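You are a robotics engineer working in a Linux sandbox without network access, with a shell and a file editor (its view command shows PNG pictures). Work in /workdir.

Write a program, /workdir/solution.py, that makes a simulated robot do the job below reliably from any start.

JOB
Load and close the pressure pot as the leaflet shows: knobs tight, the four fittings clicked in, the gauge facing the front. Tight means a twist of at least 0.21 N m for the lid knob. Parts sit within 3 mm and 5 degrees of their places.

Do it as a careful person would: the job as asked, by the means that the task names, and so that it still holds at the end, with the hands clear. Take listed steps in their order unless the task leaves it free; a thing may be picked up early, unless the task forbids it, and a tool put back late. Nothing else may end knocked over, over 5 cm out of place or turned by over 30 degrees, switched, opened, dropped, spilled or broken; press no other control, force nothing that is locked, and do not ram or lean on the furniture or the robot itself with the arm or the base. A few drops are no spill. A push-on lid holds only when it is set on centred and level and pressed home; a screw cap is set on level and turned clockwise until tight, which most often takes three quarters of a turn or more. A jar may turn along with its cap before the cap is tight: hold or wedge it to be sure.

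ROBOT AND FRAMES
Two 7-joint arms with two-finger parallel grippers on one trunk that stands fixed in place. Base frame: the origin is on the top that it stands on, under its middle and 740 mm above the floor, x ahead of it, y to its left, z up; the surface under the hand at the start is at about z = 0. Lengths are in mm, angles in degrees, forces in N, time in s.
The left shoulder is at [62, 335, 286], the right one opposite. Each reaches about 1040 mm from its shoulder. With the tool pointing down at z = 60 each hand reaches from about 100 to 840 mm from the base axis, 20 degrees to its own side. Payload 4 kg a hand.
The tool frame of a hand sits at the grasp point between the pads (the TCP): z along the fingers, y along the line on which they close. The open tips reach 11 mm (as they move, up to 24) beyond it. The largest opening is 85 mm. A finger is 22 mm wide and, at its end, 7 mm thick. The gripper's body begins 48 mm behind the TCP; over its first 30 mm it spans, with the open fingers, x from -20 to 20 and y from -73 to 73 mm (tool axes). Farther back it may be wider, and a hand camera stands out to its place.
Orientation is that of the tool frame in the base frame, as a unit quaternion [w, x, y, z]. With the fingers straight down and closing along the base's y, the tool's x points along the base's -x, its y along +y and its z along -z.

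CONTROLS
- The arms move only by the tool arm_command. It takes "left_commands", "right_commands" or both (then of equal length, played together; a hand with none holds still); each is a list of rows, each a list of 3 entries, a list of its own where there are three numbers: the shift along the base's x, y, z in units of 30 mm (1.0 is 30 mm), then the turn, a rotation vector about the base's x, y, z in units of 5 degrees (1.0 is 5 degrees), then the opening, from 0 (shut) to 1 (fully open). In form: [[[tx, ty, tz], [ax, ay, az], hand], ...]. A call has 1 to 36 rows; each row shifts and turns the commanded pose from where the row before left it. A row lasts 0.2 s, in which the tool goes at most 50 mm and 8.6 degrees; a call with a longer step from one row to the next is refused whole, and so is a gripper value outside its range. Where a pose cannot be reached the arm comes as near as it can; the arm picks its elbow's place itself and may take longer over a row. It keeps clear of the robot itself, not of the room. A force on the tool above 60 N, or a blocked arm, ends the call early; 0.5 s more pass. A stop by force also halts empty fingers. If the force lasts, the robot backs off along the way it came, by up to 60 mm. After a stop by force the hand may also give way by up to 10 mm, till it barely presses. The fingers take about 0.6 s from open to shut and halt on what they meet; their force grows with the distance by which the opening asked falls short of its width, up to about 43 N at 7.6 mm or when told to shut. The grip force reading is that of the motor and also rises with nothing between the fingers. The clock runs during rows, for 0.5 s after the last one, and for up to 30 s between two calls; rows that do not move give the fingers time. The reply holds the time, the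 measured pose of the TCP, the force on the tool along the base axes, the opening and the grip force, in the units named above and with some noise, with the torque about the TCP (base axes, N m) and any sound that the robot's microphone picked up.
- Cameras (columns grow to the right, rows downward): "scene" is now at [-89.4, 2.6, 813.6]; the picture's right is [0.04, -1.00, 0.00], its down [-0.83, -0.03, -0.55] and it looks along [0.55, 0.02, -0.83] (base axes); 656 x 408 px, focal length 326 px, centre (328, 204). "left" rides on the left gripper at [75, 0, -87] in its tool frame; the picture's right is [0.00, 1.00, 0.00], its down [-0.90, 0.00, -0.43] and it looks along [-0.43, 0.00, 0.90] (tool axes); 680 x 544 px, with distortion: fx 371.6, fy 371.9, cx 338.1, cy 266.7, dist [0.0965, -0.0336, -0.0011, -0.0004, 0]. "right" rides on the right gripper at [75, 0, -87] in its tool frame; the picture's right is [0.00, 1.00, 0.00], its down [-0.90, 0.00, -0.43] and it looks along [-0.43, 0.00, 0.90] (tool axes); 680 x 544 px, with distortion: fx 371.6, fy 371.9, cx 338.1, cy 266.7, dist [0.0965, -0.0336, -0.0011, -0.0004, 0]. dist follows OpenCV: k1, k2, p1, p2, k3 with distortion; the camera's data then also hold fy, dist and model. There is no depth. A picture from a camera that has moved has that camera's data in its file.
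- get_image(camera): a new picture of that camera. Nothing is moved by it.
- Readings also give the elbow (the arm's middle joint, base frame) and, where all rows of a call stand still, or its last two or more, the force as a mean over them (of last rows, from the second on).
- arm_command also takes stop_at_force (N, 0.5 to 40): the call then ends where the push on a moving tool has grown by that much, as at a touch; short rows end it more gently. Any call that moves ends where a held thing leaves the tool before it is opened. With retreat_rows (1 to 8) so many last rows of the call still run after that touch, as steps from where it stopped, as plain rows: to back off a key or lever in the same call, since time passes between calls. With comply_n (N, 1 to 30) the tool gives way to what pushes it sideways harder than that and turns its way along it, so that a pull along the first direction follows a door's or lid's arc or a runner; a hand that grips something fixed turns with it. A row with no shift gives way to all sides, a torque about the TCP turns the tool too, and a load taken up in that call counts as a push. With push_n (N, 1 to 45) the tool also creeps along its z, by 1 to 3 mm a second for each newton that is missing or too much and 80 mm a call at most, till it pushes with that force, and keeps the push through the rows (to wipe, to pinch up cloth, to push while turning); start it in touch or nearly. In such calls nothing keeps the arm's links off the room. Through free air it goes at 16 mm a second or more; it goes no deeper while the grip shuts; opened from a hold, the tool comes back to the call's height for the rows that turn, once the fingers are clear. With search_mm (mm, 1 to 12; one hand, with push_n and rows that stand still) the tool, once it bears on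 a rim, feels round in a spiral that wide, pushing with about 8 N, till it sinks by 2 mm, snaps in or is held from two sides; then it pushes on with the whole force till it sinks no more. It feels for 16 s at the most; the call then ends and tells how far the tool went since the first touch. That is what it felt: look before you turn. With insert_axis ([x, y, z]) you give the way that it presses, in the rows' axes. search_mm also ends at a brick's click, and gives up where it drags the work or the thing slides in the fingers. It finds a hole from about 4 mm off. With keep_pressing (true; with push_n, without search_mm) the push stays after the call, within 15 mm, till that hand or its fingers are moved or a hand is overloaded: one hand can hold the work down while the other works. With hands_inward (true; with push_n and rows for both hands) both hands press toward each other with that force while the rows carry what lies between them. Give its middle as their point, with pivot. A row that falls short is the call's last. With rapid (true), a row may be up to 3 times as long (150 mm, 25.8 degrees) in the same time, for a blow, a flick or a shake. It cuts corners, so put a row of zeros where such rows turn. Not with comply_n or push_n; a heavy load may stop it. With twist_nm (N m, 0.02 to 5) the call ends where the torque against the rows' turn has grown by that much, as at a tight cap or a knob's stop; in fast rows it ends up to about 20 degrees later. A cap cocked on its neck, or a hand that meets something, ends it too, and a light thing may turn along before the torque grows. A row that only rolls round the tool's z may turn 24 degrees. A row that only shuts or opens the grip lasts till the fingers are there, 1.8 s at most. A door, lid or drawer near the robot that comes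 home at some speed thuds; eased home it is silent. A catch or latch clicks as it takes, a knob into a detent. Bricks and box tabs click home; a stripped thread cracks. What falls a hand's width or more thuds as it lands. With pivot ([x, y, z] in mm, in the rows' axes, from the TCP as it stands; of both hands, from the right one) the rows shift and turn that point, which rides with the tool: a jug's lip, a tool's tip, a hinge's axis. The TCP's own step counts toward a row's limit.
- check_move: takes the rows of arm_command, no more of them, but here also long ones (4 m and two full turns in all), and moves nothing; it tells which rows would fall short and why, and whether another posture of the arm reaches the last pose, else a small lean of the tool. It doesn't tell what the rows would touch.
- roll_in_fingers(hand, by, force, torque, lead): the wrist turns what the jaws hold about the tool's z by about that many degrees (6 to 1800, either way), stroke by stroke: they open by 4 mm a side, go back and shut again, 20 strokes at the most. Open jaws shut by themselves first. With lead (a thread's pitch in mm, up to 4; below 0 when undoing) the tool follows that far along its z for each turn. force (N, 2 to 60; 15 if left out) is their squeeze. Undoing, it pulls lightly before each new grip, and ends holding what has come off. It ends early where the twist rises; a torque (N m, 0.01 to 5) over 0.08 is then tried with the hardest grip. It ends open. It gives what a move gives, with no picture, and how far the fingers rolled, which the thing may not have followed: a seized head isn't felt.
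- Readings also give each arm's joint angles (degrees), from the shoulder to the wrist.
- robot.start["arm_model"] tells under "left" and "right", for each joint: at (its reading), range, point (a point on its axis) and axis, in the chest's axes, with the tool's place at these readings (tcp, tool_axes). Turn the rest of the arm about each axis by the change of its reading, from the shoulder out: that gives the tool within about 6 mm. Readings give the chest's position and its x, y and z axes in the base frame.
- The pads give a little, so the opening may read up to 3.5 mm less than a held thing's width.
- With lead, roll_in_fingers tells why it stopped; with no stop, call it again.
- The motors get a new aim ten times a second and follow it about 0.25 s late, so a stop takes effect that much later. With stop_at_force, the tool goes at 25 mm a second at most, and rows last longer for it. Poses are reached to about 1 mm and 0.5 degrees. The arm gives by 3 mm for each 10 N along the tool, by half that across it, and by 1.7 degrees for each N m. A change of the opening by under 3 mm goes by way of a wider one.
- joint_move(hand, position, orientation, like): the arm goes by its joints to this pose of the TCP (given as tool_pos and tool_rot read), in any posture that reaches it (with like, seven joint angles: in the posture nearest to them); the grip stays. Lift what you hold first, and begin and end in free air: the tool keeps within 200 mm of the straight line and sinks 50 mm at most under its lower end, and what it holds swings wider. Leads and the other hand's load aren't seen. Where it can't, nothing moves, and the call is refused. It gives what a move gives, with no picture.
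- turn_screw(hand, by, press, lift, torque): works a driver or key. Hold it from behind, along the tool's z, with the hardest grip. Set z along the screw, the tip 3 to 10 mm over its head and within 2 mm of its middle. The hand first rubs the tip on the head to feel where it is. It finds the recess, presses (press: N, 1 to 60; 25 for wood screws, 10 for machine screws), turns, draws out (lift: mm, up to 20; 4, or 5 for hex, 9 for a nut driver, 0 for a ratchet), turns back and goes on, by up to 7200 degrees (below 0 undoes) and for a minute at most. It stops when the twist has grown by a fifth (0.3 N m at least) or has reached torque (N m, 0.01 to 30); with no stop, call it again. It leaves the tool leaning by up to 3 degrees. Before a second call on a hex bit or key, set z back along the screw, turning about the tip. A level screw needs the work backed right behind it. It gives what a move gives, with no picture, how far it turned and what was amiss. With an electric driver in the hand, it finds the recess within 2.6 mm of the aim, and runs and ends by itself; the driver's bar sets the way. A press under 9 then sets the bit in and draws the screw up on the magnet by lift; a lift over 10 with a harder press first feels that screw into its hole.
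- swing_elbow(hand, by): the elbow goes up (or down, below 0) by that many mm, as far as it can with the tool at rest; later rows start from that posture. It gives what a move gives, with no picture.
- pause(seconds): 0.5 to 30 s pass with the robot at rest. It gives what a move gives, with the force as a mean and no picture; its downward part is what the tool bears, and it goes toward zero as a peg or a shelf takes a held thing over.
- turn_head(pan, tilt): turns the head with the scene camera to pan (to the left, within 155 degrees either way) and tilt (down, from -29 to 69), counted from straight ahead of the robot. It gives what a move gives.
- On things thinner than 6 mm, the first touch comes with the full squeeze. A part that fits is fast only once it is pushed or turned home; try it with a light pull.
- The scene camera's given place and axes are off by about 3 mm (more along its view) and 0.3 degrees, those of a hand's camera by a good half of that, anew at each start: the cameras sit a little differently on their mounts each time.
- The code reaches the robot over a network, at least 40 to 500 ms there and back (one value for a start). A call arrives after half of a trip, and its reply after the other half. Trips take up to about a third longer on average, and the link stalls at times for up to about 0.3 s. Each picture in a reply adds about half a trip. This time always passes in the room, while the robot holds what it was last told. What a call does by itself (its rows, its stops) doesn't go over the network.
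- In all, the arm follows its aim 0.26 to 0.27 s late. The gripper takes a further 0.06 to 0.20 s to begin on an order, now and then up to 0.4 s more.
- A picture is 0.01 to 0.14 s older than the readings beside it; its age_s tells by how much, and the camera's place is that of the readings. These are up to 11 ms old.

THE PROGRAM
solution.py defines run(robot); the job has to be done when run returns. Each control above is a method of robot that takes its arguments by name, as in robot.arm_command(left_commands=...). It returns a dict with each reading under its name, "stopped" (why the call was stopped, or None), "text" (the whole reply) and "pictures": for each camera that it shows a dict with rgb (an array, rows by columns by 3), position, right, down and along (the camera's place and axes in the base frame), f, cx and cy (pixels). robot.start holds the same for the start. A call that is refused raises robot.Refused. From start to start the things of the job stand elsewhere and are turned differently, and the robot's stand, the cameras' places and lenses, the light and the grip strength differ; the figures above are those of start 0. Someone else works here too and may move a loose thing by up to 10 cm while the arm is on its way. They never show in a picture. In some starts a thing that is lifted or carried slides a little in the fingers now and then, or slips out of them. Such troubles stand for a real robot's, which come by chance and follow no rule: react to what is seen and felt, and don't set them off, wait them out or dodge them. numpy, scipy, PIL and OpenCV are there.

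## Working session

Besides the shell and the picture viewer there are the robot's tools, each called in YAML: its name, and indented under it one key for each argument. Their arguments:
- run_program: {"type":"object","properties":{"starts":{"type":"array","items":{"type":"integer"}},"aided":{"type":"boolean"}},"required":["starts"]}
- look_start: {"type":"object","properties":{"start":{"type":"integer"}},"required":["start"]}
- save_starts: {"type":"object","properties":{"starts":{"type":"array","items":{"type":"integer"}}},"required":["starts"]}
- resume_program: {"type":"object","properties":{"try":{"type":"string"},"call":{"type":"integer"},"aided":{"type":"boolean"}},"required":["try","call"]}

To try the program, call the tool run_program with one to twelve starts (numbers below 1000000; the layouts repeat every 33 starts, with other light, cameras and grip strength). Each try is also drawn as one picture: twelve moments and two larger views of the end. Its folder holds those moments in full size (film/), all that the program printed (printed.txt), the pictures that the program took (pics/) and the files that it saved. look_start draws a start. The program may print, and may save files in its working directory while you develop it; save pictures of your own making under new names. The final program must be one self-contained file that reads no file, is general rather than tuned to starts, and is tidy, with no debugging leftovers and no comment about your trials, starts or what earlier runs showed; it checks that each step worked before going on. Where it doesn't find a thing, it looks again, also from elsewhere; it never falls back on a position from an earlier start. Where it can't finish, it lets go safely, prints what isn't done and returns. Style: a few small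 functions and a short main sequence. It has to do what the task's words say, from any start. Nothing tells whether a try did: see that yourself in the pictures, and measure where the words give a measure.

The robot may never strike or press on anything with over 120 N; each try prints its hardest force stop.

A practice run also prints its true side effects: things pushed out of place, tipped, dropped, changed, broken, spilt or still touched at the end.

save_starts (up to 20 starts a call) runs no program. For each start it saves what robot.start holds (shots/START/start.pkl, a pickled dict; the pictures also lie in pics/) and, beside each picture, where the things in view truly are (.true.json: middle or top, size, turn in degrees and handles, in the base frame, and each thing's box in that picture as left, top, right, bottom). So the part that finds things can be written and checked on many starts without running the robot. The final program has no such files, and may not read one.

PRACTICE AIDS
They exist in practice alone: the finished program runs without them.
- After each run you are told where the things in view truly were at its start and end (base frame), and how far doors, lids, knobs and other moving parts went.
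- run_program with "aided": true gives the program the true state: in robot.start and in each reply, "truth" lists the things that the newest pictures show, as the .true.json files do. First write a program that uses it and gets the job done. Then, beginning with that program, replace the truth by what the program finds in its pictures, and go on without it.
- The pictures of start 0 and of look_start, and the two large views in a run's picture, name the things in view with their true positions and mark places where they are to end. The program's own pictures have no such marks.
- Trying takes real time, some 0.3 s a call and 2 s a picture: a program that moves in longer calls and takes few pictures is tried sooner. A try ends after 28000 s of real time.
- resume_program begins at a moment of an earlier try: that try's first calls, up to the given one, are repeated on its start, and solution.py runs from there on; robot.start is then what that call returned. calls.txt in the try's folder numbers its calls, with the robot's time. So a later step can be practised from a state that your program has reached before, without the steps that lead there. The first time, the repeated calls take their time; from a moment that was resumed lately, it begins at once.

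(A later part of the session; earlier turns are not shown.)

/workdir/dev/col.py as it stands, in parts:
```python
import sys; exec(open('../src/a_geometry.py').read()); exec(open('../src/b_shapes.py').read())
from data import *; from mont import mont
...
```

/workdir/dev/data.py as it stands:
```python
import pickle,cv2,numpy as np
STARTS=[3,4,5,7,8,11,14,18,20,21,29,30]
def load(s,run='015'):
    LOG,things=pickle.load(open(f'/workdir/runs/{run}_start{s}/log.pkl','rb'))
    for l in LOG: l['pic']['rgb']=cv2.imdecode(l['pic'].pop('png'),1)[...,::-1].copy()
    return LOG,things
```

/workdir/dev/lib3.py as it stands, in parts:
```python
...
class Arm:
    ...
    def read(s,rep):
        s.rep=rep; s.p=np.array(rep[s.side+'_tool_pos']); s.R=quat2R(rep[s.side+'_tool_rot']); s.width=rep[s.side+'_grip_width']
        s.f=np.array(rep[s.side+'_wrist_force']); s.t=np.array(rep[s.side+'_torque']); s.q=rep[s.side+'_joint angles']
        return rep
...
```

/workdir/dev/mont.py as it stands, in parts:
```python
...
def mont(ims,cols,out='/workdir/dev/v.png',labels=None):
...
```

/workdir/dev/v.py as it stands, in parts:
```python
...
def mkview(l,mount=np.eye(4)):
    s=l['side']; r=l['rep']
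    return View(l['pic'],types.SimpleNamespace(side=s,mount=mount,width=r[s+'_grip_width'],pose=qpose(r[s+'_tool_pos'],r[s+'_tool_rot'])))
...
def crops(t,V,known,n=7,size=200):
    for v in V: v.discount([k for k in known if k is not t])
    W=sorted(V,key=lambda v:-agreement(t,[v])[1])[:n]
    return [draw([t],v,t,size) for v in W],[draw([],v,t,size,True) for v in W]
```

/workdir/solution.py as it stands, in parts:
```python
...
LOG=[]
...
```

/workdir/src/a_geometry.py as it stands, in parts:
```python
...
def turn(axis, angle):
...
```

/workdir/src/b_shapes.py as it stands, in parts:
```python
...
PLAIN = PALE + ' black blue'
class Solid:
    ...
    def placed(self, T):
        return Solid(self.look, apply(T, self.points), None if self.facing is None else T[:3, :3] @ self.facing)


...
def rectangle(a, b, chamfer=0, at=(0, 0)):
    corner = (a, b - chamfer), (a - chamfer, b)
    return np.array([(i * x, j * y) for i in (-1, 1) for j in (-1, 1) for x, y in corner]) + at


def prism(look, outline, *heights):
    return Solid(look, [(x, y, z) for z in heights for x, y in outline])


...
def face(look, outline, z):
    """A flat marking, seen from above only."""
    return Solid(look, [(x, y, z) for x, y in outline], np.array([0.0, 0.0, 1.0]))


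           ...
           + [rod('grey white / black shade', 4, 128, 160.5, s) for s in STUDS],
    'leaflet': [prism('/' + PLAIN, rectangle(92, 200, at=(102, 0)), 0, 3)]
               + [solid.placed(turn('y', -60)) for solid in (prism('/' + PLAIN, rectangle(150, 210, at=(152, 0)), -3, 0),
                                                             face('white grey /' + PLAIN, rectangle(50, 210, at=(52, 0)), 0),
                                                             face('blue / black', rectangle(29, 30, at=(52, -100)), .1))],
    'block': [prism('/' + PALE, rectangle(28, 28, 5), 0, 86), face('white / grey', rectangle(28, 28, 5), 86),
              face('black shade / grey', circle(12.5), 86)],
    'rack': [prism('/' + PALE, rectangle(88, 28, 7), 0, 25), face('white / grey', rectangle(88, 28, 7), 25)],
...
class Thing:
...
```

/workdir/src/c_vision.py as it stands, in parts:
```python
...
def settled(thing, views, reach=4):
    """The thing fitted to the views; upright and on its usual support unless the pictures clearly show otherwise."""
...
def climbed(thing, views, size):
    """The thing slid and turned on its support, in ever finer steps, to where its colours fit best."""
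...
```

```bash
cd /workdir; cat src/c_vision.py; cat dev/v.py; cat dev/all.sh dev/filt.py
```

```text
# ---------------------------------------------------------------- seeing

def colour_classes(rgb):
    """The index in COLOURS of each pixel, with the table's beige as the reference for light and colour cast."""
    samples = rgb[::6, ::6].reshape(-1, 3) + 1.0
    warm, gold = np.log(samples[:, :2] / samples[:, 1:]).T
    beige = (samples.min(1) > 45) & (samples.max(1) < 254) & (abs(warm - .11) < .14) & (abs(gold - .26) < .16)
    table = np.array([175, 158, 130])
    if beige.sum() > 50:
        table = np.median(samples[beige & (abs(gold - np.percentile(gold[beige], 85, method='lower')) < .045)], 0)
    r, g, b = np.log(cv2.GaussianBlur(rgb, (0, 0), .7) * np.float32([200, 182, 145] / table) + 8).transpose(2, 0, 1)
    light, warm, gold = (r + g + b) / 3, r - g, g - b
    tests = [(warm + gold < -.22) & (gold < -.07), (warm < -.17) & (gold > .15), (warm > .42) & (gold < .15),
             (warm > .42) & (gold < .47), warm > .42, (gold > .55) & (warm < .23), gold > .55, (gold > .3) & (warm > .13),
             light < 4.4, (gold < .16) & (light > 5.1), gold < .16, light < 4.95]
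    return np.select(tests, np.arange(1, 13), 13).astype(np.uint8)


def fill(canvas, uv, value):
    cv2.fillConvexPoly(canvas, cv2.convexHull(np.int32(uv * 16 + .5)), value, cv2.LINE_8, 4)


class View:
    """An undistorted picture of a hand camera. The pixels of the hand itself count as unseen."""

    def __init__(self, picture, arm):
        self.arm = arm
        self.K = np.array([[picture['f'], 0, picture['cx']], [0, picture['fy'], picture['cy']], [0, 0, 1]])
        self.given = shift(*picture['position'])
        self.given[:3, :3] = Rotation.from_matrix(np.c_[picture['right'], picture['down'], picture['along']]).as_matrix()
        self.mount(arm.mount)
        maps = cv2.initUndistortRectifyMap(self.K, np.array(picture['dist']), None, self.K, picture['rgb'].shape[1::-1], cv2.CV_32FC1)
        self.rgb = cv2.remap(picture['rgb'], *maps, cv2.INTER_CUBIC)
        self.classes = cv2.remap(colour_classes(picture['rgb']), *maps, cv2.INTER_NEAREST)
        hand = np.zeros_like(self.classes)
        for box in finger_boxes(arm.width) + [(-32, 32, -38, 38, -92, -48)]:
            fill(hand, self.project(apply(arm.pose, list(itertools.product(box[:2], box[2:4], box[4:])))), 1)
        dark = np.isin(self.classes, [COLOURS.index(c) for c in ('black', 'grey', 'shade')])
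        self.classes[cv2.dilate(np.uint8(dark) & cv2.dilate(hand, np.ones((11, 11))), None) > 0] = 0
        self.open = self.classes

    def mount(self, correction):
        self.pose = self.given @ correction
        self.matrix = self.K @ inv(self.pose)[:3]

    def project(self, points):
        p = points @ self.matrix[:, :3].T + self.matrix[:, 3]
        return p[..., :2] / np.maximum(p[..., 2:], 4)

    def layers(self, thing):
        """The thing's solids with their pixels, the hindmost first."""
        eye = apply(inv(thing.pose), self.pose[:3, 3])
        shown = [s for s in thing.solids if s.facing is None or (eye - s.points[0]) @ s.facing > 0]
        shown.sort(key=lambda s: -abs(s.points[:, 2].mean() - eye[2]))
        return [(s, self.project(apply(thing.pose, s.points))) for s in shown]

    def shows(self, point, margin=0):
        u, v = self.project(point)
        return -margin < u < self.rgb.shape[1] + margin and -margin < v < self.rgb.shape[0] + margin

    def discount(self, things):
        """Sets self.open to the colour classes without the pixels that these known things explain."""
        self.open = self.classes.copy()
        for solid, uv in (layer for thing in things for layer in self.layers(thing)):
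            low, high = np.clip([uv.min(0) - 2, uv.max(0) + 3], 0, self.rgb.shape[1::-1]).astype(int)
            part = self.open[low[1]:high[1], low[0]:high[0]]
            if part.size:
                mask = np.zeros_like(part)
                fill(mask, uv - low, 1)
                part[(cv2.dilate(mask, None) > 0) & (solid.match[part] >= 0)] = 0


def agreement(thing, views):
    """How well the thing's colours are borne out, and how much of it is seen, both summed over the views."""
    total, centre = np.zeros(2), thing.centre
    for view in (v for v in views if v.shows(centre, 60)):
        layers = view.layers(thing)
        every = np.vstack([uv for _, uv in layers])
        low, scale = every.min(0), 56 / np.ptp(every, axis=0).max()
        seen = cv2.warpAffine(view.open, np.c_[scale * np.eye(2), 8 - scale * low], (72, 72), flags=cv2.INTER_NEAREST)
        label = np.zeros_like(seen)
        for k, (_, uv) in enumerate(layers, 1):
            fill(label, (uv - low) * scale + 8, k)
        match = np.array([np.zeros(len(COLOURS))] + [s.match for s, _ in layers])
        telling = (match.max(1) > 0)[label]
        around = seen[(cv2.dilate(label, None, iterations=6) > 0) & (cv2.dilate(label, None, iterations=2) == 0)]
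        clutter = np.mean((around > 0) & (around < COLOURS.index('shade')) & (around != COLOURS.index('wood')))
        score, share = np.array([match[label, seen].sum(), np.sum(telling & (seen > 0))]) / max(telling.sum(), 50)
        total += max(score - clutter * share, -share / 4), share
    return total


def outline(thing, view):
    """Points on the thing's visible edges: each with its place on the thing, outward normal, inner and outer match."""
    layers, label, found = view.layers(thing), np.zeros_like(view.open), []
    spacing = np.clip(np.ptp(np.vstack([uv for _, uv in layers]), axis=0).max() / 40, 1.5, 5)
    for k, (solid, uv) in enumerate(layers, 1):
        fill(label, uv, k)
        a = cv2.convexHull(np.float32(uv), returnPoints=False)[:, 0]
        b = np.roll(a, -1)
        length = norm(uv[b] - uv[a], axis=1) + 1e-9
        at = np.interp(np.arange(0, length.sum(), max(spacing, length.sum() / 400)), np.r_[0, length.cumsum()], np.arange(len(a) + 1))
        e = np.minimum(at.astype(int), len(a) - 1)
        points = solid.points[a[e]] + (solid.points[b[e]] - solid.points[a[e]]) * (at - e)[:, None]
        found.append((points, (uv[b] - uv[a])[e, ::-1] * [1, -1] / length[e, None], np.full(len(e), k)))
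    points, normals, k = (np.concatenate(column) for column in zip(*found))
    uv = view.project(apply(thing.pose, points))
    inner, outer = sample(label, uv[:, None] + normals[:, None] * [[-1.2], [2]], cv2.INTER_NEAREST).T
    looks = np.array([''] + [s.look for s, _ in layers])
    match = np.array([np.zeros(len(COLOURS))] + [s.match for s, _ in layers])
    keep = (inner == k) & (outer < k) & (looks[outer] != looks[k]) & (np.maximum(match[k], match[outer]).max(1) > 0)
    return points[keep], normals[keep], match[k[keep]], match[outer[keep]]


def sample(image, uv, how):
    return cv2.remap(image, np.float32(uv), None, how)


def edges(thing, view, reach):
    """Pairs the thing's outline with the picture's edges within reach (mm): points, normals, pixels, weights."""
    points, normals, inner, outer = outline(thing, view)
    if not len(points):
        return points, normals, normals, np.zeros(0)
    reach = np.clip(reach * view.K[0, 0] / norm(thing.centre - view.pose[:3, 3]), 2, 45)
    s = np.arange(-round(reach) - 2, round(reach) + 2.1, .5)
    line = view.project(apply(thing.pose, points))[:, None] + normals[:, None] * s[:, None]
    colour = sum(sample(view.rgb, line + k * normals[:, None, ::-1] * [1, -1], cv2.INTER_CUBIC) / 3 for k in (-1, 0, 1))
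    slope = np.pad(norm(colour[:, 2:] - colour[:, :-2], axis=2), ((0, 0), (1, 1)))
    seen, rows = sample(view.open, line, cv2.INTER_NEAREST), np.arange(len(points))
    inside, outside = seen[:, :-8], seen[:, 8:]
    fits = (np.array([.03, .5, 1])[inner[rows[:, None], inside].astype(int) + 1] * (inside > 0)
            * np.array([.1, 1, 1])[outer[rows[:, None], outside].astype(int) + 1]
            * np.where(inner[rows[:, None], outside] > 0, .3, 1) * np.where(outside > 0, 1, .3))
    before, here, after = slope[:, 3:-5], slope[:, 4:-4], slope[:, 5:-3]
    merit = fits * np.sqrt(here) * (here >= np.maximum(before, after)) * (here > 8) * np.exp(-(s[4:-4] / reach) ** 2)
    best = rows, merit.argmax(1)
    offset = .25 * (before[best] - after[best]) / np.minimum(before[best] - 2 * here[best] + after[best], -1e-6)
    pixels = line[:, 4:-4][best] + normals * np.clip(offset, -.25, .25)[:, None]
    keep = merit[best] > .6
    return points[keep], normals[keep], pixels[keep], np.sqrt(fits[best][keep]) / reach


def misfit(pose, view, pairs):
    points, normals, pixels, weights = pairs
    return np.sum((view.project(apply(pose, points)) - pixels) * normals, 1) * weights * 4


def fitted(thing, views, spread, reaches=(4, 2, 1), about=None):
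    """The thing moved onto its edges. spread: how far it may be off in each shift and turn of the frame 'about'."""
    about = shift(*thing.centre) if about is None else about
    views, local, x = [v for v in views if v.shows(thing.centre, 60)], inv(about) @ thing.pose, np.zeros(6)
    for reach in reaches:
        pairs = [edges(Thing(thing.name, about @ motion(x * spread) @ local), view, reach) for view in views]

        def residuals(x):
            return np.concatenate([misfit(about @ motion(x * spread) @ local, *each) for each in zip(views, pairs)] + [x])

        x = least_squares(residuals, x, loss=cauchy_but_last(6), max_nfev=10, ftol=1e-3).x
    return Thing(thing.name, about @ motion(x * spread) @ local)


def calibrate(arm, views, pot):
    """Finds how the arm's camera sits on its mount, and where the pot is by this arm's own reckoning."""
    spread, x = np.array([10, 10, 1, .01, .01, 5, 1.7, 1.7, 1.7, .17, .17, .17]), np.zeros(12)

    def adopt(x):
        arm.pot, arm.mount = pot.pose @ motion((x * spread)[:6]), motion((x * spread)[6:])
        for view in views:
            view.mount(arm.mount)

    def residuals(x):
        adopt(x)
        return np.concatenate([misfit(arm.pot, *each) for each in zip(views, pairs)] + [x])

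    for reach in (7, 4, 2, 1, 1):
        adopt(x)
        pairs = [edges(Thing('pot', arm.pot), view, reach) for view in views]
        x = least_squares(residuals, x, loss=cauchy_but_last(12), max_nfev=10).x
    adopt(x)


def cauchy_but_last(n):
    """A robust loss for least_squares that leaves its last n residuals, the priors, quadratic."""
    def loss(z):
        rho = np.array([np.log1p(z), 1 / (1 + z), np.zeros_like(z)])
        rho[:2, -n:] = z[-n:], np.ones(n)
        return rho
    return loss


def votes(views, colours, height):
    """The cells of a level plane, and for each the share of the views that see one of these colours there."""
    grid = np.array([[3.0, 0, 0], [0, 3, -720], [0, 0, height], [0, 0, 1]])
    wanted = np.float32([c in colours.split() for c in COLOURS])
    seen = [cv2.warpPerspective(v.open, v.matrix @ grid, (370, 480), flags=cv2.INTER_NEAREST | cv2.WARP_INVERSE_MAP) for v in views]
    cells = np.dstack([*np.meshgrid(np.arange(370), np.arange(480)), np.ones((480, 370))]) @ grid[:3].T
    return cells, sum(wanted[s] for s in seen) / (sum(np.float32(s > 0) for s in seen) + .7)


def patches(views, colours, height, radius):
    """The few points of a level plane where the views most agree on a patch of these colours and this radius."""
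    cells, share = votes(views, colours, height)
    n = round(radius / 2)
    distance = 3 * np.hypot(*np.ogrid[-n:n + 1, -n:n + 1])
    core, rim = distance <= radius, (distance > radius) & (distance <= 1.5 * radius)
    response = cv2.filter2D(share ** 2, -1, core / core.sum() - rim / rim.sum())
    peaks = (response == cv2.dilate(response, np.ones((n + 1, n + 1)))) & (response > max(.01, response.max() / 5))
    return cells[peaks][np.argsort(-response[peaks])[:6]]


def guesses(name, views, level):
    """For each way the thing may lie on a surface at this level, and each likely spot, the poses to try there."""
    colours, sign, radius, yaws, tilts = SIGNS[name]
    rests = [(shift(z=HOLDER_HEIGHT.get(name, 0)), yaws)]
    for tilt in tilts:
        lowest = Thing(name, turn(*tilt)).points[:, 2].min()
        rests.append((shift(z=-lowest) @ turn(*tilt), yaws if tilt[1] == 180 else range(0, 360, 20)))
    for rest, yaws in rests:
        x, y, z = apply(rest, sign)
        for spot in patches(views, colours, level + z, radius):
            yield [Thing(name, shift(*spot[:2], level) @ turn('z', yaw) @ shift(-x, -y) @ rest) for yaw in yaws]


def settled(thing, views, reach=4):
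    """The thing fitted to the views; upright and on its usual support unless the pictures clearly show otherwise."""
    reaches = reach, max(reach / 2, 3), 2, 1
    if thing.name in FIXTURES:
        return fitted(thing, views, (50, 50, .01, .01, .01, 20), reaches)
    free = fitted(thing, views, (20, 20, 4, 5, 5, 20), reaches)
    if free.tilt > {'lid': 1.5, 'seal': 3}.get(thing.name, 40):
        return free
    upright = Thing(thing.name, turn('z', heading(free.pose[:3, 0])))
    upright.pose[:3, 3] = apply(free.pose, SIGNS[thing.name][1]) - apply(upright.pose, SIGNS[thing.name][1])
    upright = fitted(upright, views, (20, 20, 4, .01, .01, 20), reaches[1:])
    for support in (0, 12) if thing.name in HOLDER_HEIGHT else (0,):
        if -5 < upright.pose[2, 3] - support < 2.5:
            upright.pose[2, 3] = support
            upright = fitted(upright, views, (20, 20, .01, .01, .01, 20), reaches[1:])
    return free if free.tilt > 4 and agreement(free, views)[0] > 1.1 * agreement(upright, views)[0] else upright


def confirmed(thing, views):
    score, seen = agreement(thing, views)
    return seen > .3 * min(len(views), 3) and score > .33 * seen


def merit(thing, views):
    return agreement(thing, views)[0] * (1 if thing.tilt < 12 else .85)


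def climbed(thing, views, size):
    """The thing slid and turned on its support, in ever finer steps, to where its colours fit best."""
    best = merit(thing, views)
    for step in size / np.array([6, 12, 24]):
        moves = [shift(*(turn('z', heading(thing.pose[:3, 1]) + a)[:3, 0] * step)) for a in (0, 180, 90, 270)]
        moves += [shift(*thing.centre) @ turn('z', a * step / size) @ shift(*-thing.centre) for a in (-60, 60)]
        for move in moves * 2:
            while (score := merit(trial := Thing(thing.name, move @ thing.pose), views)) > best + .005:
                thing, best = trial, score
    return thing


def best_fit(groups, views):
    """The best of groups of guessed poses after fitting, or None if the pictures bear none of them out."""
    leaders = []
    for group in groups:
        scores = np.array([merit(thing, views) for thing in group])
        tops = (scores >= np.roll(scores, 1)) & (scores >= np.roll(scores, -1))
        leaders += [(scores[i], group[i]) for i in np.argsort(-scores) if tops[i]][:3]
    leaders.sort(key=lambda leader: -leader[0])
    fits = []
    for score, thing in leaders[:6]:
        size = np.clip(np.ptp(VERTICES[thing.name][:, :2], axis=0).max(), 30, 200)
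        if not fits or score > leaders[0][0] / 2:
            fits.append(settled(climbed(thing, views, size), views, max(size / 20, 4)))
    return max((thing for thing in fits if confirmed(thing, views)), key=lambda thing: merit(thing, views), default=None)


def find(name, views, known, levels=(0,)):
    """Searches the views for a thing that is none of the known ones."""
    for view in views:
        view.discount(known)
    return best_fit([group for level in levels for group in guesses(name, views, level)], views)


import sys,time,os,types
for f in ('a_geometry','b_shapes','c_vision'): exec(compile(open(f'/workdir/src/{f}.py').read(),f'/workdir/src/{f}.py','exec'))
np.set_printoptions(suppress=True,linewidth=200)
from data import *; from mont import mont
cv2.setNumThreads(1)
NAMES={'sealant bottle':'bottle','neck strainer':'strainer','lid seal':'seal','pot lid':'lid','lid knob':'knob','dip tube':'tube','pressure gauge':'gauge','safety valve':'valve','air regulator':'regulator','strainer rack':'block','fittings rack':'rack','tube stand':'stand','leaflet':'leaflet'}
MID={'bottle':(0,0,56.5),'strainer':(0,0,47.5),'seal':(0,0,3.5),'lid':(-13,0,19),'knob':(0,0,11.5),'tube':(0,0,78),'gauge':(0,0,33.7),'valve':(0,0,24),'regulator':(0,0,26),'block':(0,0,43),'rack':(0,0,12.5),'stand':(0,0,70),'leaflet':(98,0,133),'rest':(0,0,6)}
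SYM={'lid':360,'knob':60,'gauge':360,'block':90,'rack':180,'leaflet':360,'rest':180}
PAL=np.array([(0,0,0),(0,0,255),(0,255,0),(255,0,160),(255,0,0),(255,128,0),(255,255,0),(170,130,0),(110,60,20),(40,40,40),(255,255,255),(140,150,160),(150,135,110),(215,200,160)],np.uint8)
def qpose(p,q):
    T=shift(*p); T[:3,:3]=Rotation.from_quat([*q[1:],q[0]]).as_matrix(); return T
def mkview(l,mount=np.eye(4)):
    s=l['side']; r=l['rep']
    return View(l['pic'],types.SimpleNamespace(side=s,mount=mount,width=r[s+'_grip_width'],pose=qpose(r[s+'_tool_pos'],r[s+'_tool_rot'])))
def err(t,truth):
    c=[x for x in truth if NAMES.get(x['name'])==t.name]
    if not c: return f'{t.name}@{t.pose[:3,3].round(1)} y{heading(t.pose[:3,0]):.1f}'
    m=apply(t.pose,MID[t.name]); x=min(c,key=lambda x:norm(m-x['centre'])); d=m-x['centre']
    S=SYM.get(t.name); dy=(heading(-t.pose[:3,1])+(90 if t.name=='rack' else 0)-x['yaw']+S/2)%S-S/2 if S else 0
    return f'{"!!" if norm(d)>5 or abs(dy)>10 or abs(t.tilt-x["tilt"])>6 else ""}{t.name} {d[0]:.1f},{d[1]:.1f},{d[2]:.1f}'+(f' y{dy:.0f}' if S else '')+(f' t{t.tilt:.0f}/{x["tilt"]}' if max(t.tilt,x['tilt'])>1 else '')
def draw(things,v,crop=None,size=300,classes=False):
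    im=(PAL[v.open] if classes else v.rgb).copy(); lo=np.zeros(2); z=1
    if crop is not None:
        uv=np.vstack([u for _,u in v.layers(crop)]); c=(uv.min(0)+uv.max(0))/2; r=np.ptp(uv,axis=0).max()/2+12; lo=c-r; z=size/(2*r)
        im=cv2.warpAffine(im,np.array([[z,0,-lo[0]*z],[0,z,-lo[1]*z]]),(size,size),flags=cv2.INTER_NEAREST if classes else cv2.INTER_CUBIC)
    for t in things:
        P=outline(t,v)[0]
        if len(P):
            for u in (v.project(apply(t.pose,P))-lo)*z: cv2.circle(im,tuple(np.round(u*8).astype(int)),5,(255,0,255),-1,cv2.LINE_AA,3)
    return im
ORDER='lid seal rack block bottle stand strainer tube regulator valve gauge knob knob knob'.split()
def survey(LOG,truth,tags=('survey','pot')):
    known=[Thing('robot',np.eye(4))]; out=[]; A=[mkview(l) for l in LOG]
    views=[v for v,l in zip(A,LOG) if l['tag'] in tags]; t0=time.time()
    pot=find('pot',[v for v,l in zip(A,LOG) if l['tag']=='survey'],known); 
    for side in ('left','right'):
        arm=types.SimpleNamespace(); W=[v for v in views if v.arm.side==side and v.shows(pot.centre)]
        for v in W: v.discount(known)
        calibrate(arm,W,pot); out.append(f'{side} {arm.pot[:3,3].round(1)} {heading(arm.pot[:3,0]):.1f} m{difference(np.eye(4),arm.mount).round(2)}')
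        for v in A:
            if v.arm.side==side: v.mount(arm.mount)
    known.append(Thing('pot',arm.pot))
    for n in ['leaflet']+ORDER:
        t=find(n,views,known)
        if t is None: out.append('!!MISS '+n); continue
        m,s=agreement(t,views); known.append(t); out.append(err(t,truth)+f' [{m/s:.2f} {s:.1f}]')
    out.append(f'{time.time()-t0:.0f}s')
    return known,out,A
if __name__=='__main__':
    for s in map(int,sys.argv[1:]):
        LOG,th=load(s); known,out,A=survey(LOG,th); print(s,' | '.join(out),flush=True)
        pickle.dump(([(k.name,k.pose) for k in known],[inv(v.given)@v.pose for v in A]),open(f'known{s}.pkl','wb'))
def crops(t,V,known,n=7,size=200):
    for v in V: v.discount([k for k in known if k is not t])
    W=sorted(V,key=lambda v:-agreement(t,[v])[1])[:n]
    return [draw([t],v,t,size) for v in W],[draw([],v,t,size,True) for v in W]
export OMP_NUM_THREADS=1 OPENBLAS_NUM_THREADS=1; (python3 $1 3 4 5 7 8 11 > o1.txt 2>&1 &  python3 $1 14 18 20 21 29 30 > o2.txt 2>&1; wait); cat o1.txt o2.txt
import sys
for l in sys.stdin:
    p=l.strip().split(' | ')
    try: print(' | '.join([p[0].split()[0]]+[x for x in p[2:-1] if '!!' in x or float(x.split('[')[1].split()[0])<.45 or max(abs(float(v)) for v in x.replace('!!','').split()[1].split(','))>2.5]+p[-1:]))
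    except Exception: print(l.strip())
```

```bash
cd /workdir; cat dev/lib1.py; cat dev/data.py dev/mont.py
```

```text
import numpy as np, cv2, time, pickle
from scipy.spatial.transform import Rotation as Rot
def quat2R(q): return Rot.from_quat([q[1],q[2],q[3],q[0]]).as_matrix()
def R2quat(R):
    q=Rot.from_matrix(R).as_quat(); return [float(q[3]),float(q[0]),float(q[1]),float(q[2])]
def rot(axis,deg): return Rot.from_euler(axis,deg,degrees=True).as_matrix()
DOWN=np.diag([-1.,1,-1]); CAM=np.array([75,0,-87.])
def down(yaw=0,lean=0): return rot('z',yaw)@rot('y',lean)@DOWN
def tip(w): return np.sqrt(57.15**2-(w/2-6)**2)-33
class Arm:
    def __init__(s,robot,side):
        s.r=robot; s.side=side; s.read(robot.start); s.g=min(1,s.width/85) if s.rep[side+'_grip_force']<10 else 0; s.sg=1 if side=='left' else -1
        s.S=np.array([60,330*s.sg,286.])
    def read(s,rep):
        s.rep=rep; s.p=np.array(rep[s.side+'_tool_pos']); s.R=quat2R(rep[s.side+'_tool_rot']); s.width=rep[s.side+'_grip_width']
        s.f=np.array(rep[s.side+'_wrist_force']); s.t=np.array(rep[s.side+'_torque']); s.q=rep[s.side+'_joint angles']
        return rep
    def say(s,tag):
        skip=('left_','right_','chest','head','time','truth','left joints','right joints')
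        print(f'{tag}: t={s.rep["time"]} p={s.p} f={s.f} tq={s.t} w={s.width} gf={s.rep[s.side+"_grip_force"]}',[l for l in s.rep['text'].split('\n') if not l.startswith(skip)])
    def posture(s,p,R):
        W=p-309.5*R[:,2]-s.S; d=np.linalg.norm(W); az=np.degrees(np.arctan2(W[1],W[0]))
        j4=np.degrees(np.arccos(np.clip((d*d-421**2-314**2)/(2*421*314),-1,1)))
        j2=np.degrees(np.arctan2(np.hypot(W[0],W[1]),W[2])-np.arctan2(314*np.sin(np.radians(j4)),421+314*np.cos(np.radians(j4))))
        a,b,c=Rot.from_matrix((rot('z',az)@rot('y',j2+j4)).T@R@rot('z',180)).as_euler('ZYZ',degrees=True)
        if abs(a)>90: a,b,c=a-np.sign(a)*180,-b,c-np.sign(c)*180
        return [float(x) for x in (-s.sg*az,j2,0,j4,s.sg*a,b,s.sg*c)]
    def cmd(s,rows,**k):
        return s.read(s.r.arm_command(**{s.side+'_commands':rows},**k))
    def go(s,p=None,R=None,g=None,step=30,turn=8,hold=0,**k):
        p=s.p if p is None else np.array(p,float); R=s.R if R is None else R
        if g is not None: s.g=g
        d=p-s.p; w=Rot.from_matrix(R@s.R.T).as_rotvec(degrees=True)
        n=int(max(1,np.ceil(np.linalg.norm(d)/step),np.ceil(np.linalg.norm(w)/turn)))
        rows=[[(d/n/30).tolist(),(w/n/5).tolist(),s.g]]*n+[[[0,0,0],[0,0,0],s.g]]*hold
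        for i in range(0,len(rows),36):
            rep=s.cmd(rows[i:i+36],**k)
            if rep['stopped']: s.say('STOP'); break
        return rep
    def grip(s,g,n=1):
        s.g=g; return s.cmd([[[0,0,0],[0,0,0],g]]*n)
    def fly(s,p,R):
        p=np.array(p,float); q=s.posture(p,R)
        s.read(s.r.joint_move(hand=s.side,position=p.tolist(),orientation=R2quat(R),like=q))
        if np.abs(np.array(s.q)-q).max()>15 or np.linalg.norm(s.p-p)>2: print('fly',np.round(q),s.q,p,s.p)
    def pic(s): return s.r.get_image(camera=s.side)['pictures'][s.side]
    def snap(s,name,other=None):
        pic=s.pic(); pickle.dump((pic,s.p,s.R,s.width,other and (other.p,other.R,other.width)),open(name+'.pkl','wb'))
def view_pose(target,dist,yaw,off,roll=0):
    d=rot('z',yaw)@np.array([np.sin(np.radians(off)),0,-np.cos(np.radians(off))])
    R=down(yaw,-(off-13)); R=Rot.from_rotvec(d*np.radians(roll)).as_matrix()@R
    return np.array(target,float)-d*dist-R@CAM,R
import pickle,cv2,numpy as np
STARTS=[3,4,5,7,8,11,14,18,20,21,29,30]
def load(s,run='015'):
    LOG,things=pickle.load(open(f'/workdir/runs/{run}_start{s}/log.pkl','rb'))
    for l in LOG: l['pic']['rgb']=cv2.imdecode(l['pic'].pop('png'),1)[...,::-1].copy()
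    return LOG,things
import sys,pickle,cv2,numpy as np
def mont(ims,cols,out='/workdir/dev/v.png',labels=None):
    h=max(i.shape[0] for i in ims); w=max(i.shape[1] for i in ims)
    rows=(len(ims)+cols-1)//cols
    M=np.zeros((rows*h,cols*w,3),np.uint8)
    for k,i in enumerate(ims):
        i=np.ascontiguousarray(i).copy()
        if labels: cv2.putText(i,str(labels[k]),(3,16),0,0.55,(255,0,255),2)
        M[k//cols*h:k//cols*h+i.shape[0],k%cols*w:k%cols*w+i.shape[1]]=i
    cv2.imwrite(out,M[...,::-1])
```

```bash
cd /workdir; cat solution.py | tail -70; cat dev/tr.py
```

```text
    def posture(s,p,R):
        W=p-309.5*R[:,2]-s.S; d=np.linalg.norm(W); az=np.degrees(np.arctan2(W[1],W[0]))
        j4=np.degrees(np.arccos(np.clip((d*d-421**2-314**2)/(2*421*314),-1,1)))
        j2=np.degrees(np.arctan2(np.hypot(W[0],W[1]),W[2])-np.arctan2(314*np.sin(np.radians(j4)),421+314*np.cos(np.radians(j4))))
        a,b,c=Rot.from_matrix((rot('z',az)@rot('y',j2+j4)).T@R@rot('z',180)).as_euler('ZYZ',degrees=True)
        if abs(a)>90: a,b,c=a-np.sign(a)*180,-b,c-np.sign(c)*180
        return [float(x) for x in (-s.sg*az,j2,0,j4,s.sg*a,b,s.sg*c)]
    def cmd(s,rows,**k):
        return s.read(s.r.arm_command(**{s.side+'_commands':rows},**k))
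    def go(s,p=None,R=None,g=None,step=30,turn=8,hold=0,**k):
        p=s.p if p is None else np.array(p,float); R=s.R if R is None else R
        if g is not None: s.g=g
        d=p-s.p; w=Rot.from_matrix(R@s.R.T).as_rotvec(degrees=True)
        n=int(max(1,np.ceil(np.linalg.norm(d)/step),np.ceil(np.linalg.norm(w)/turn)))
        rows=[[(d/n/30).tolist(),(w/n/5).tolist(),s.g]]*n+[[[0,0,0],[0,0,0],s.g]]*hold
        for i in range(0,len(rows),36):
            rep=s.cmd(rows[i:i+36],**k)
            if rep['stopped']: s.say('STOP'); break
        return rep
    def grip(s,g,n=1):
        s.g=g; return s.cmd([[[0,0,0],[0,0,0],g]]*n)
    def fly(s,p,R):
        p=np.array(p,float); q=s.posture(p,R)
        s.read(s.r.joint_move(hand=s.side,position=p.tolist(),orientation=R2quat(R),like=q))
        if np.abs(np.array(s.q)-q).max()>15 or np.linalg.norm(s.p-p)>2: print('fly',np.round(q),s.q,p,s.p)
    def pic(s): return s.r.get_image(camera=s.side)['pictures'][s.side]
    def snap(s,name,other=None):
        pic=s.pic(); pickle.dump((pic,s.p,s.R,s.width,other and (other.p,other.R,other.width)),open(name+'.pkl','wb'))
def view_pose(target,dist,yaw,off,roll=0):
    d=rot('z',yaw)@np.array([np.sin(np.radians(off)),0,-np.cos(np.radians(off))])
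    R=down(yaw,-(off-13)); R=Rot.from_rotvec(d*np.radians(roll)).as_matrix()@R
    return np.array(target,float)-d*dist-R@CAM,R
LOG=[]
def shot(H,tag):
    rep=H.r.get_image(camera=H.side); pic=rep['pictures'][H.side]
    t=rep.get('truth'); t=t['things'] if isinstance(t,dict) else t
    d={k:v for k,v in pic.items() if k!='rgb'}; d['png']=cv2.imencode('.png',pic['rgb'][...,::-1])[1]
    LOG.append(dict(tag=tag,side=H.side,pic=d,truth=t,rep={k:v for k,v in H.rep.items() if k not in('pictures','truth','arm_model')}))
    return t
def tryfly(H,p,R):
    try: H.fly(p,R); return True
    except H.r.Refused as e:
        print('refused',H.side,np.round(p),np.round(H.posture(np.array(p,float),R)),H.q,e); return False
def reach(H,p,R):
    q=H.posture(p,R); return q[3]>15 and abs(q[5])<112 and abs(q[6])<165 and abs(q[4])<120
def run(robot):
    L=Arm(robot,'left'); A=Arm(robot,'right'); things={}
    def note(t):
        for x in t or []: things[x['name'],tuple(np.round(np.array(x['centre'])/20))]=x
    t=robot.start['truth']; note(t['things'] if isinstance(t,dict) else t)
    for H in (A,L): H.go([H.p[0],H.p[1],400])
    for H in (A,L): tryfly(H,[300,480*H.sg,430],down(90*H.sg))
    for H in (L,A):
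        s=H.sg
        for tgt,yaw in (((400,400),40),((620,100),20),((480,250),90),((250,80),170),((280,330),250)):
            if tryfly(H,*view_pose([tgt[0],tgt[1]*s,0],520,yaw*s,20)): note(shot(H,'survey'))
        lf=[x for x in things.values() if x['name']=='leaflet'][0]; yaw0=lf['yaw']+90
        pot=np.r_[lf['centre'][:2],100]-rot('z',yaw0)@[277,-207,0]
        for yaw in (260,150,40):
            p,R=view_pose(pot,320,yaw*s,20)
            if reach(H,p,R) and tryfly(H,p,R): note(shot(H,'pot'))
        for x in list(things.values()):
            if any(k in x['name'] for k in('gauge','valve','regulator','pot lid')) and (x['centre'][1]>100)==(s>0):
                n=0
                for yaw in (30,130,230,80,0,300):
                    p,R=view_pose(x['centre'],370,yaw*s,25)
                    if n<2 and reach(H,p,R) and tryfly(H,p,R): note(shot(H,x['name'])); n+=1
        tryfly(H,[300,480*H.sg,430],down(90*H.sg))
    print('time',H.rep['time'])
    pickle.dump((LOG,list(things.values())),open('log.pkl','wb'))
import json,pickle,numpy as np
def truth(s):
    out={}
    for c in ['scene','left','right']:
        d=json.load(open(f'/workdir/shots/{s}/pics/000_{c}.true.json'))
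        for t in d['things']:
            out[(t['name'],tuple(t['centre']))]=t
    return list(out.values())
def start(s): return pickle.load(open(f'/workdir/shots/{s}/start.pkl','rb'))
```

```bash
cd /workdir; python3 - <<'E'
p='src/b_shapes.py'; s=open(p).read()
old=s[s.index("    'leaflet': [prism("):s.index("    'block': [prism(")]
new="""    'leaflet': [prism('/' + PLAIN, rectangle(92, 200, at=(102, 0)), 0, 3)]
               + [solid.placed(turn('y', -60)) for solid in (prism('/' + PLAIN, rectangle(50, 210, at=(52, 0)), -3, 0),
                                                             prism('/' + PLAIN, rectangle(100, 210, at=(202, 0)), -3, 0),
                                                             face('white grey /' + PLAIN, rectangle(50, 210, at=(52, 0)), 0),
                                                             face('blue / black', rectangle(29, 30, at=(52, -100)), .1))],
"""
open(p,'w').write(s.replace(old,new))
E
cd dev; bash all.sh v.py | python3 filt.py
```

```text
3 | leaflet 3.7,-0.6,0.0 y-2 [0.72 6.7] | valve -0.0,0.5,-0.0 [0.42 9.3] | 48s
4 | !!leaflet 13.4,-5.5,0.0 y-5 [0.77 6.7] | lid -0.4,-0.7,-3.7 y-0 t6/6 [0.79 7.7] | !!bottle 30.8,-334.4,-31.0 t94/0 [0.62 7.8] | 48s
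5 | !!leaflet 7.6,-2.2,0.0 y-3 [0.75 6.8] | 40s
7 | 50s
8 | !!leaflet 3.9,-5.2,0.0 y-2 [0.75 6.7] | stand -0.5,-1.4,-0.0 [0.44 4.9] | !!gauge -1.4,-0.1,-3.4 y10 t79/69 [0.43 10.0] | 60s
11 | tube 1.4,-1.4,0.0 [0.43 4.5] | 40s
14 | !!leaflet 10.0,-3.5,0.0 y-3 [0.75 6.7] | 49s
18 | leaflet 2.5,2.7,0.0 y-0 [0.63 6.4] | 48s
20 | !!leaflet 6.7,-1.2,-0.0 y-3 [0.75 6.5] | 52s
21 | 68s
29 | !!leaflet 8.3,3.5,-0.0 y-3 [0.67 5.3] | 51s
30 | !!leaflet 12.1,5.2,-0.0 y-1 [0.71 6.3] | lid 0.5,1.3,-2.6 y0 t9/8 [0.75 6.4] | 45s
```

```bash
cd /workdir/dev; cat > t5.py <<'E'
from v import *
s=int(sys.argv[1]); LOG,th=load(s); K,M=pickle.load(open(f'known{s}.pkl','rb'))
known=[Thing(*k) for k in K]; A=[mkview(l,m) for l,m in zip(LOG,M)]
V=[v for v,l in zip(A,LOG) if l['tag'] in('survey','pot')]
ims=[]
for n in sys.argv[2:]:
    t=[k for k in known if k.name==n][0]; a,b=crops(t,V,known,4,330); ims+=a
mont(ims,4); print('ok')
E
python3 t5.py 4 leaflet bottle
```

```text
ok
```

View /workdir/dev/v.png

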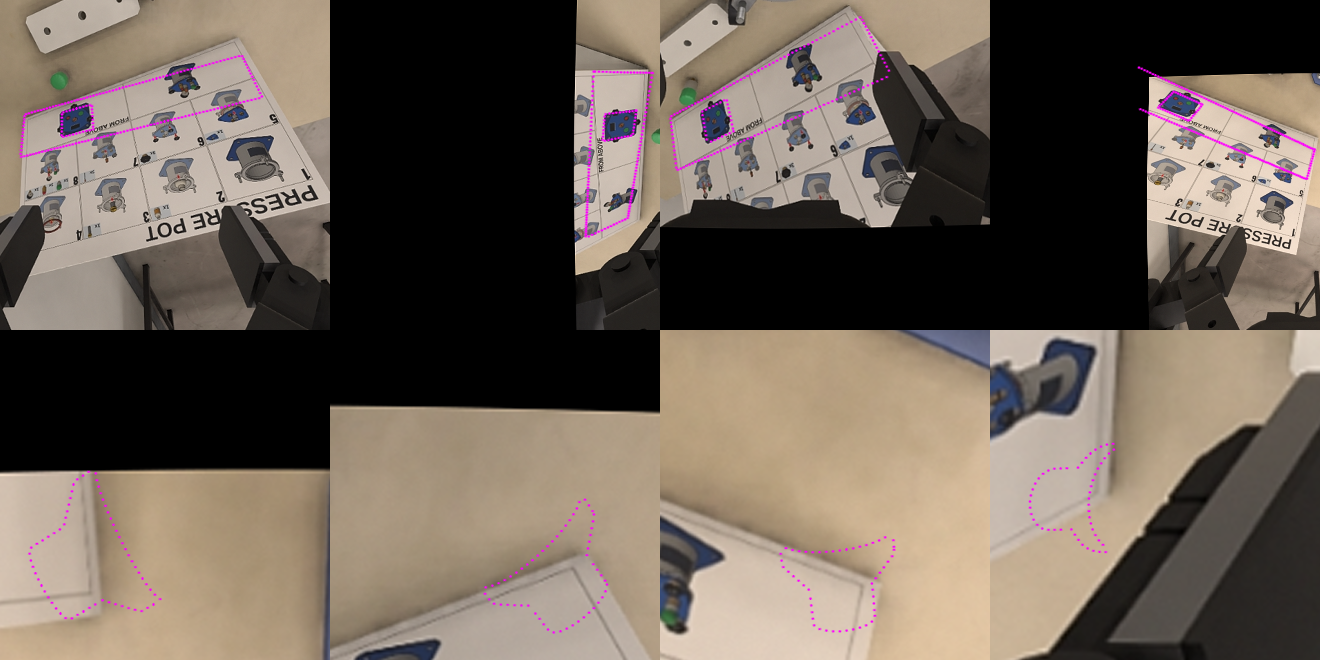

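```bash
cd /workdir; python3 - <<'E'
p='src/c_vision.py'; s=open(p).read()
s=s.replace("""    reaches = reach, max(reach / 2, 3), 2, 1
""","""    reaches = np.geomspace(reach, 1, 4 + int(reach / 10))
""")
s=s.replace("""        size = np.clip(np.ptp(VERTICES[thing.name][:, :2], axis=0).max(), 30, 200)
        if not fits or score > leaders[0][0] / 2:
            fits.append(settled(climbed(thing, views, size), views, max(size / 20, 4)))
""","""        size = np.ptp(VERTICES[thing.name][:, :2], axis=0).max()
        if not fits or score > leaders[0][0] / 2:
            fits.append(settled(climbed(thing, views, np.clip(size, 30, 200)), views, max(size / 16, 4)))
""")
open(p,'w').write(s)
E
cd dev; bash all.sh v.py | python3 filt.py
```

```text
3 | valve -0.1,0.5,-0.0 [0.42 9.3] | 57s
4 | lid -0.4,-0.7,-3.7 y-0 t6/6 [0.79 7.7] | 60s
5 | 50s
7 | 54s
8 | stand -0.5,-1.4,-0.0 [0.44 4.9] | gauge -0.7,-0.8,-4.0 y6 t73/69 [0.50 9.9] | 70s
11 | tube 1.4,-1.4,0.0 [0.42 4.5] | 46s
14 | 50s
18 | leaflet 2.7,2.8,0.0 y-0 [0.63 6.4] | 53s
20 | 50s
21 | 61s
29 | 46s
30 | leaflet 1.7,3.0,0.0 y-0 [0.67 6.3] | lid 0.5,1.3,-2.6 y0 t9/8 [0.75 6.4] | 48s
```

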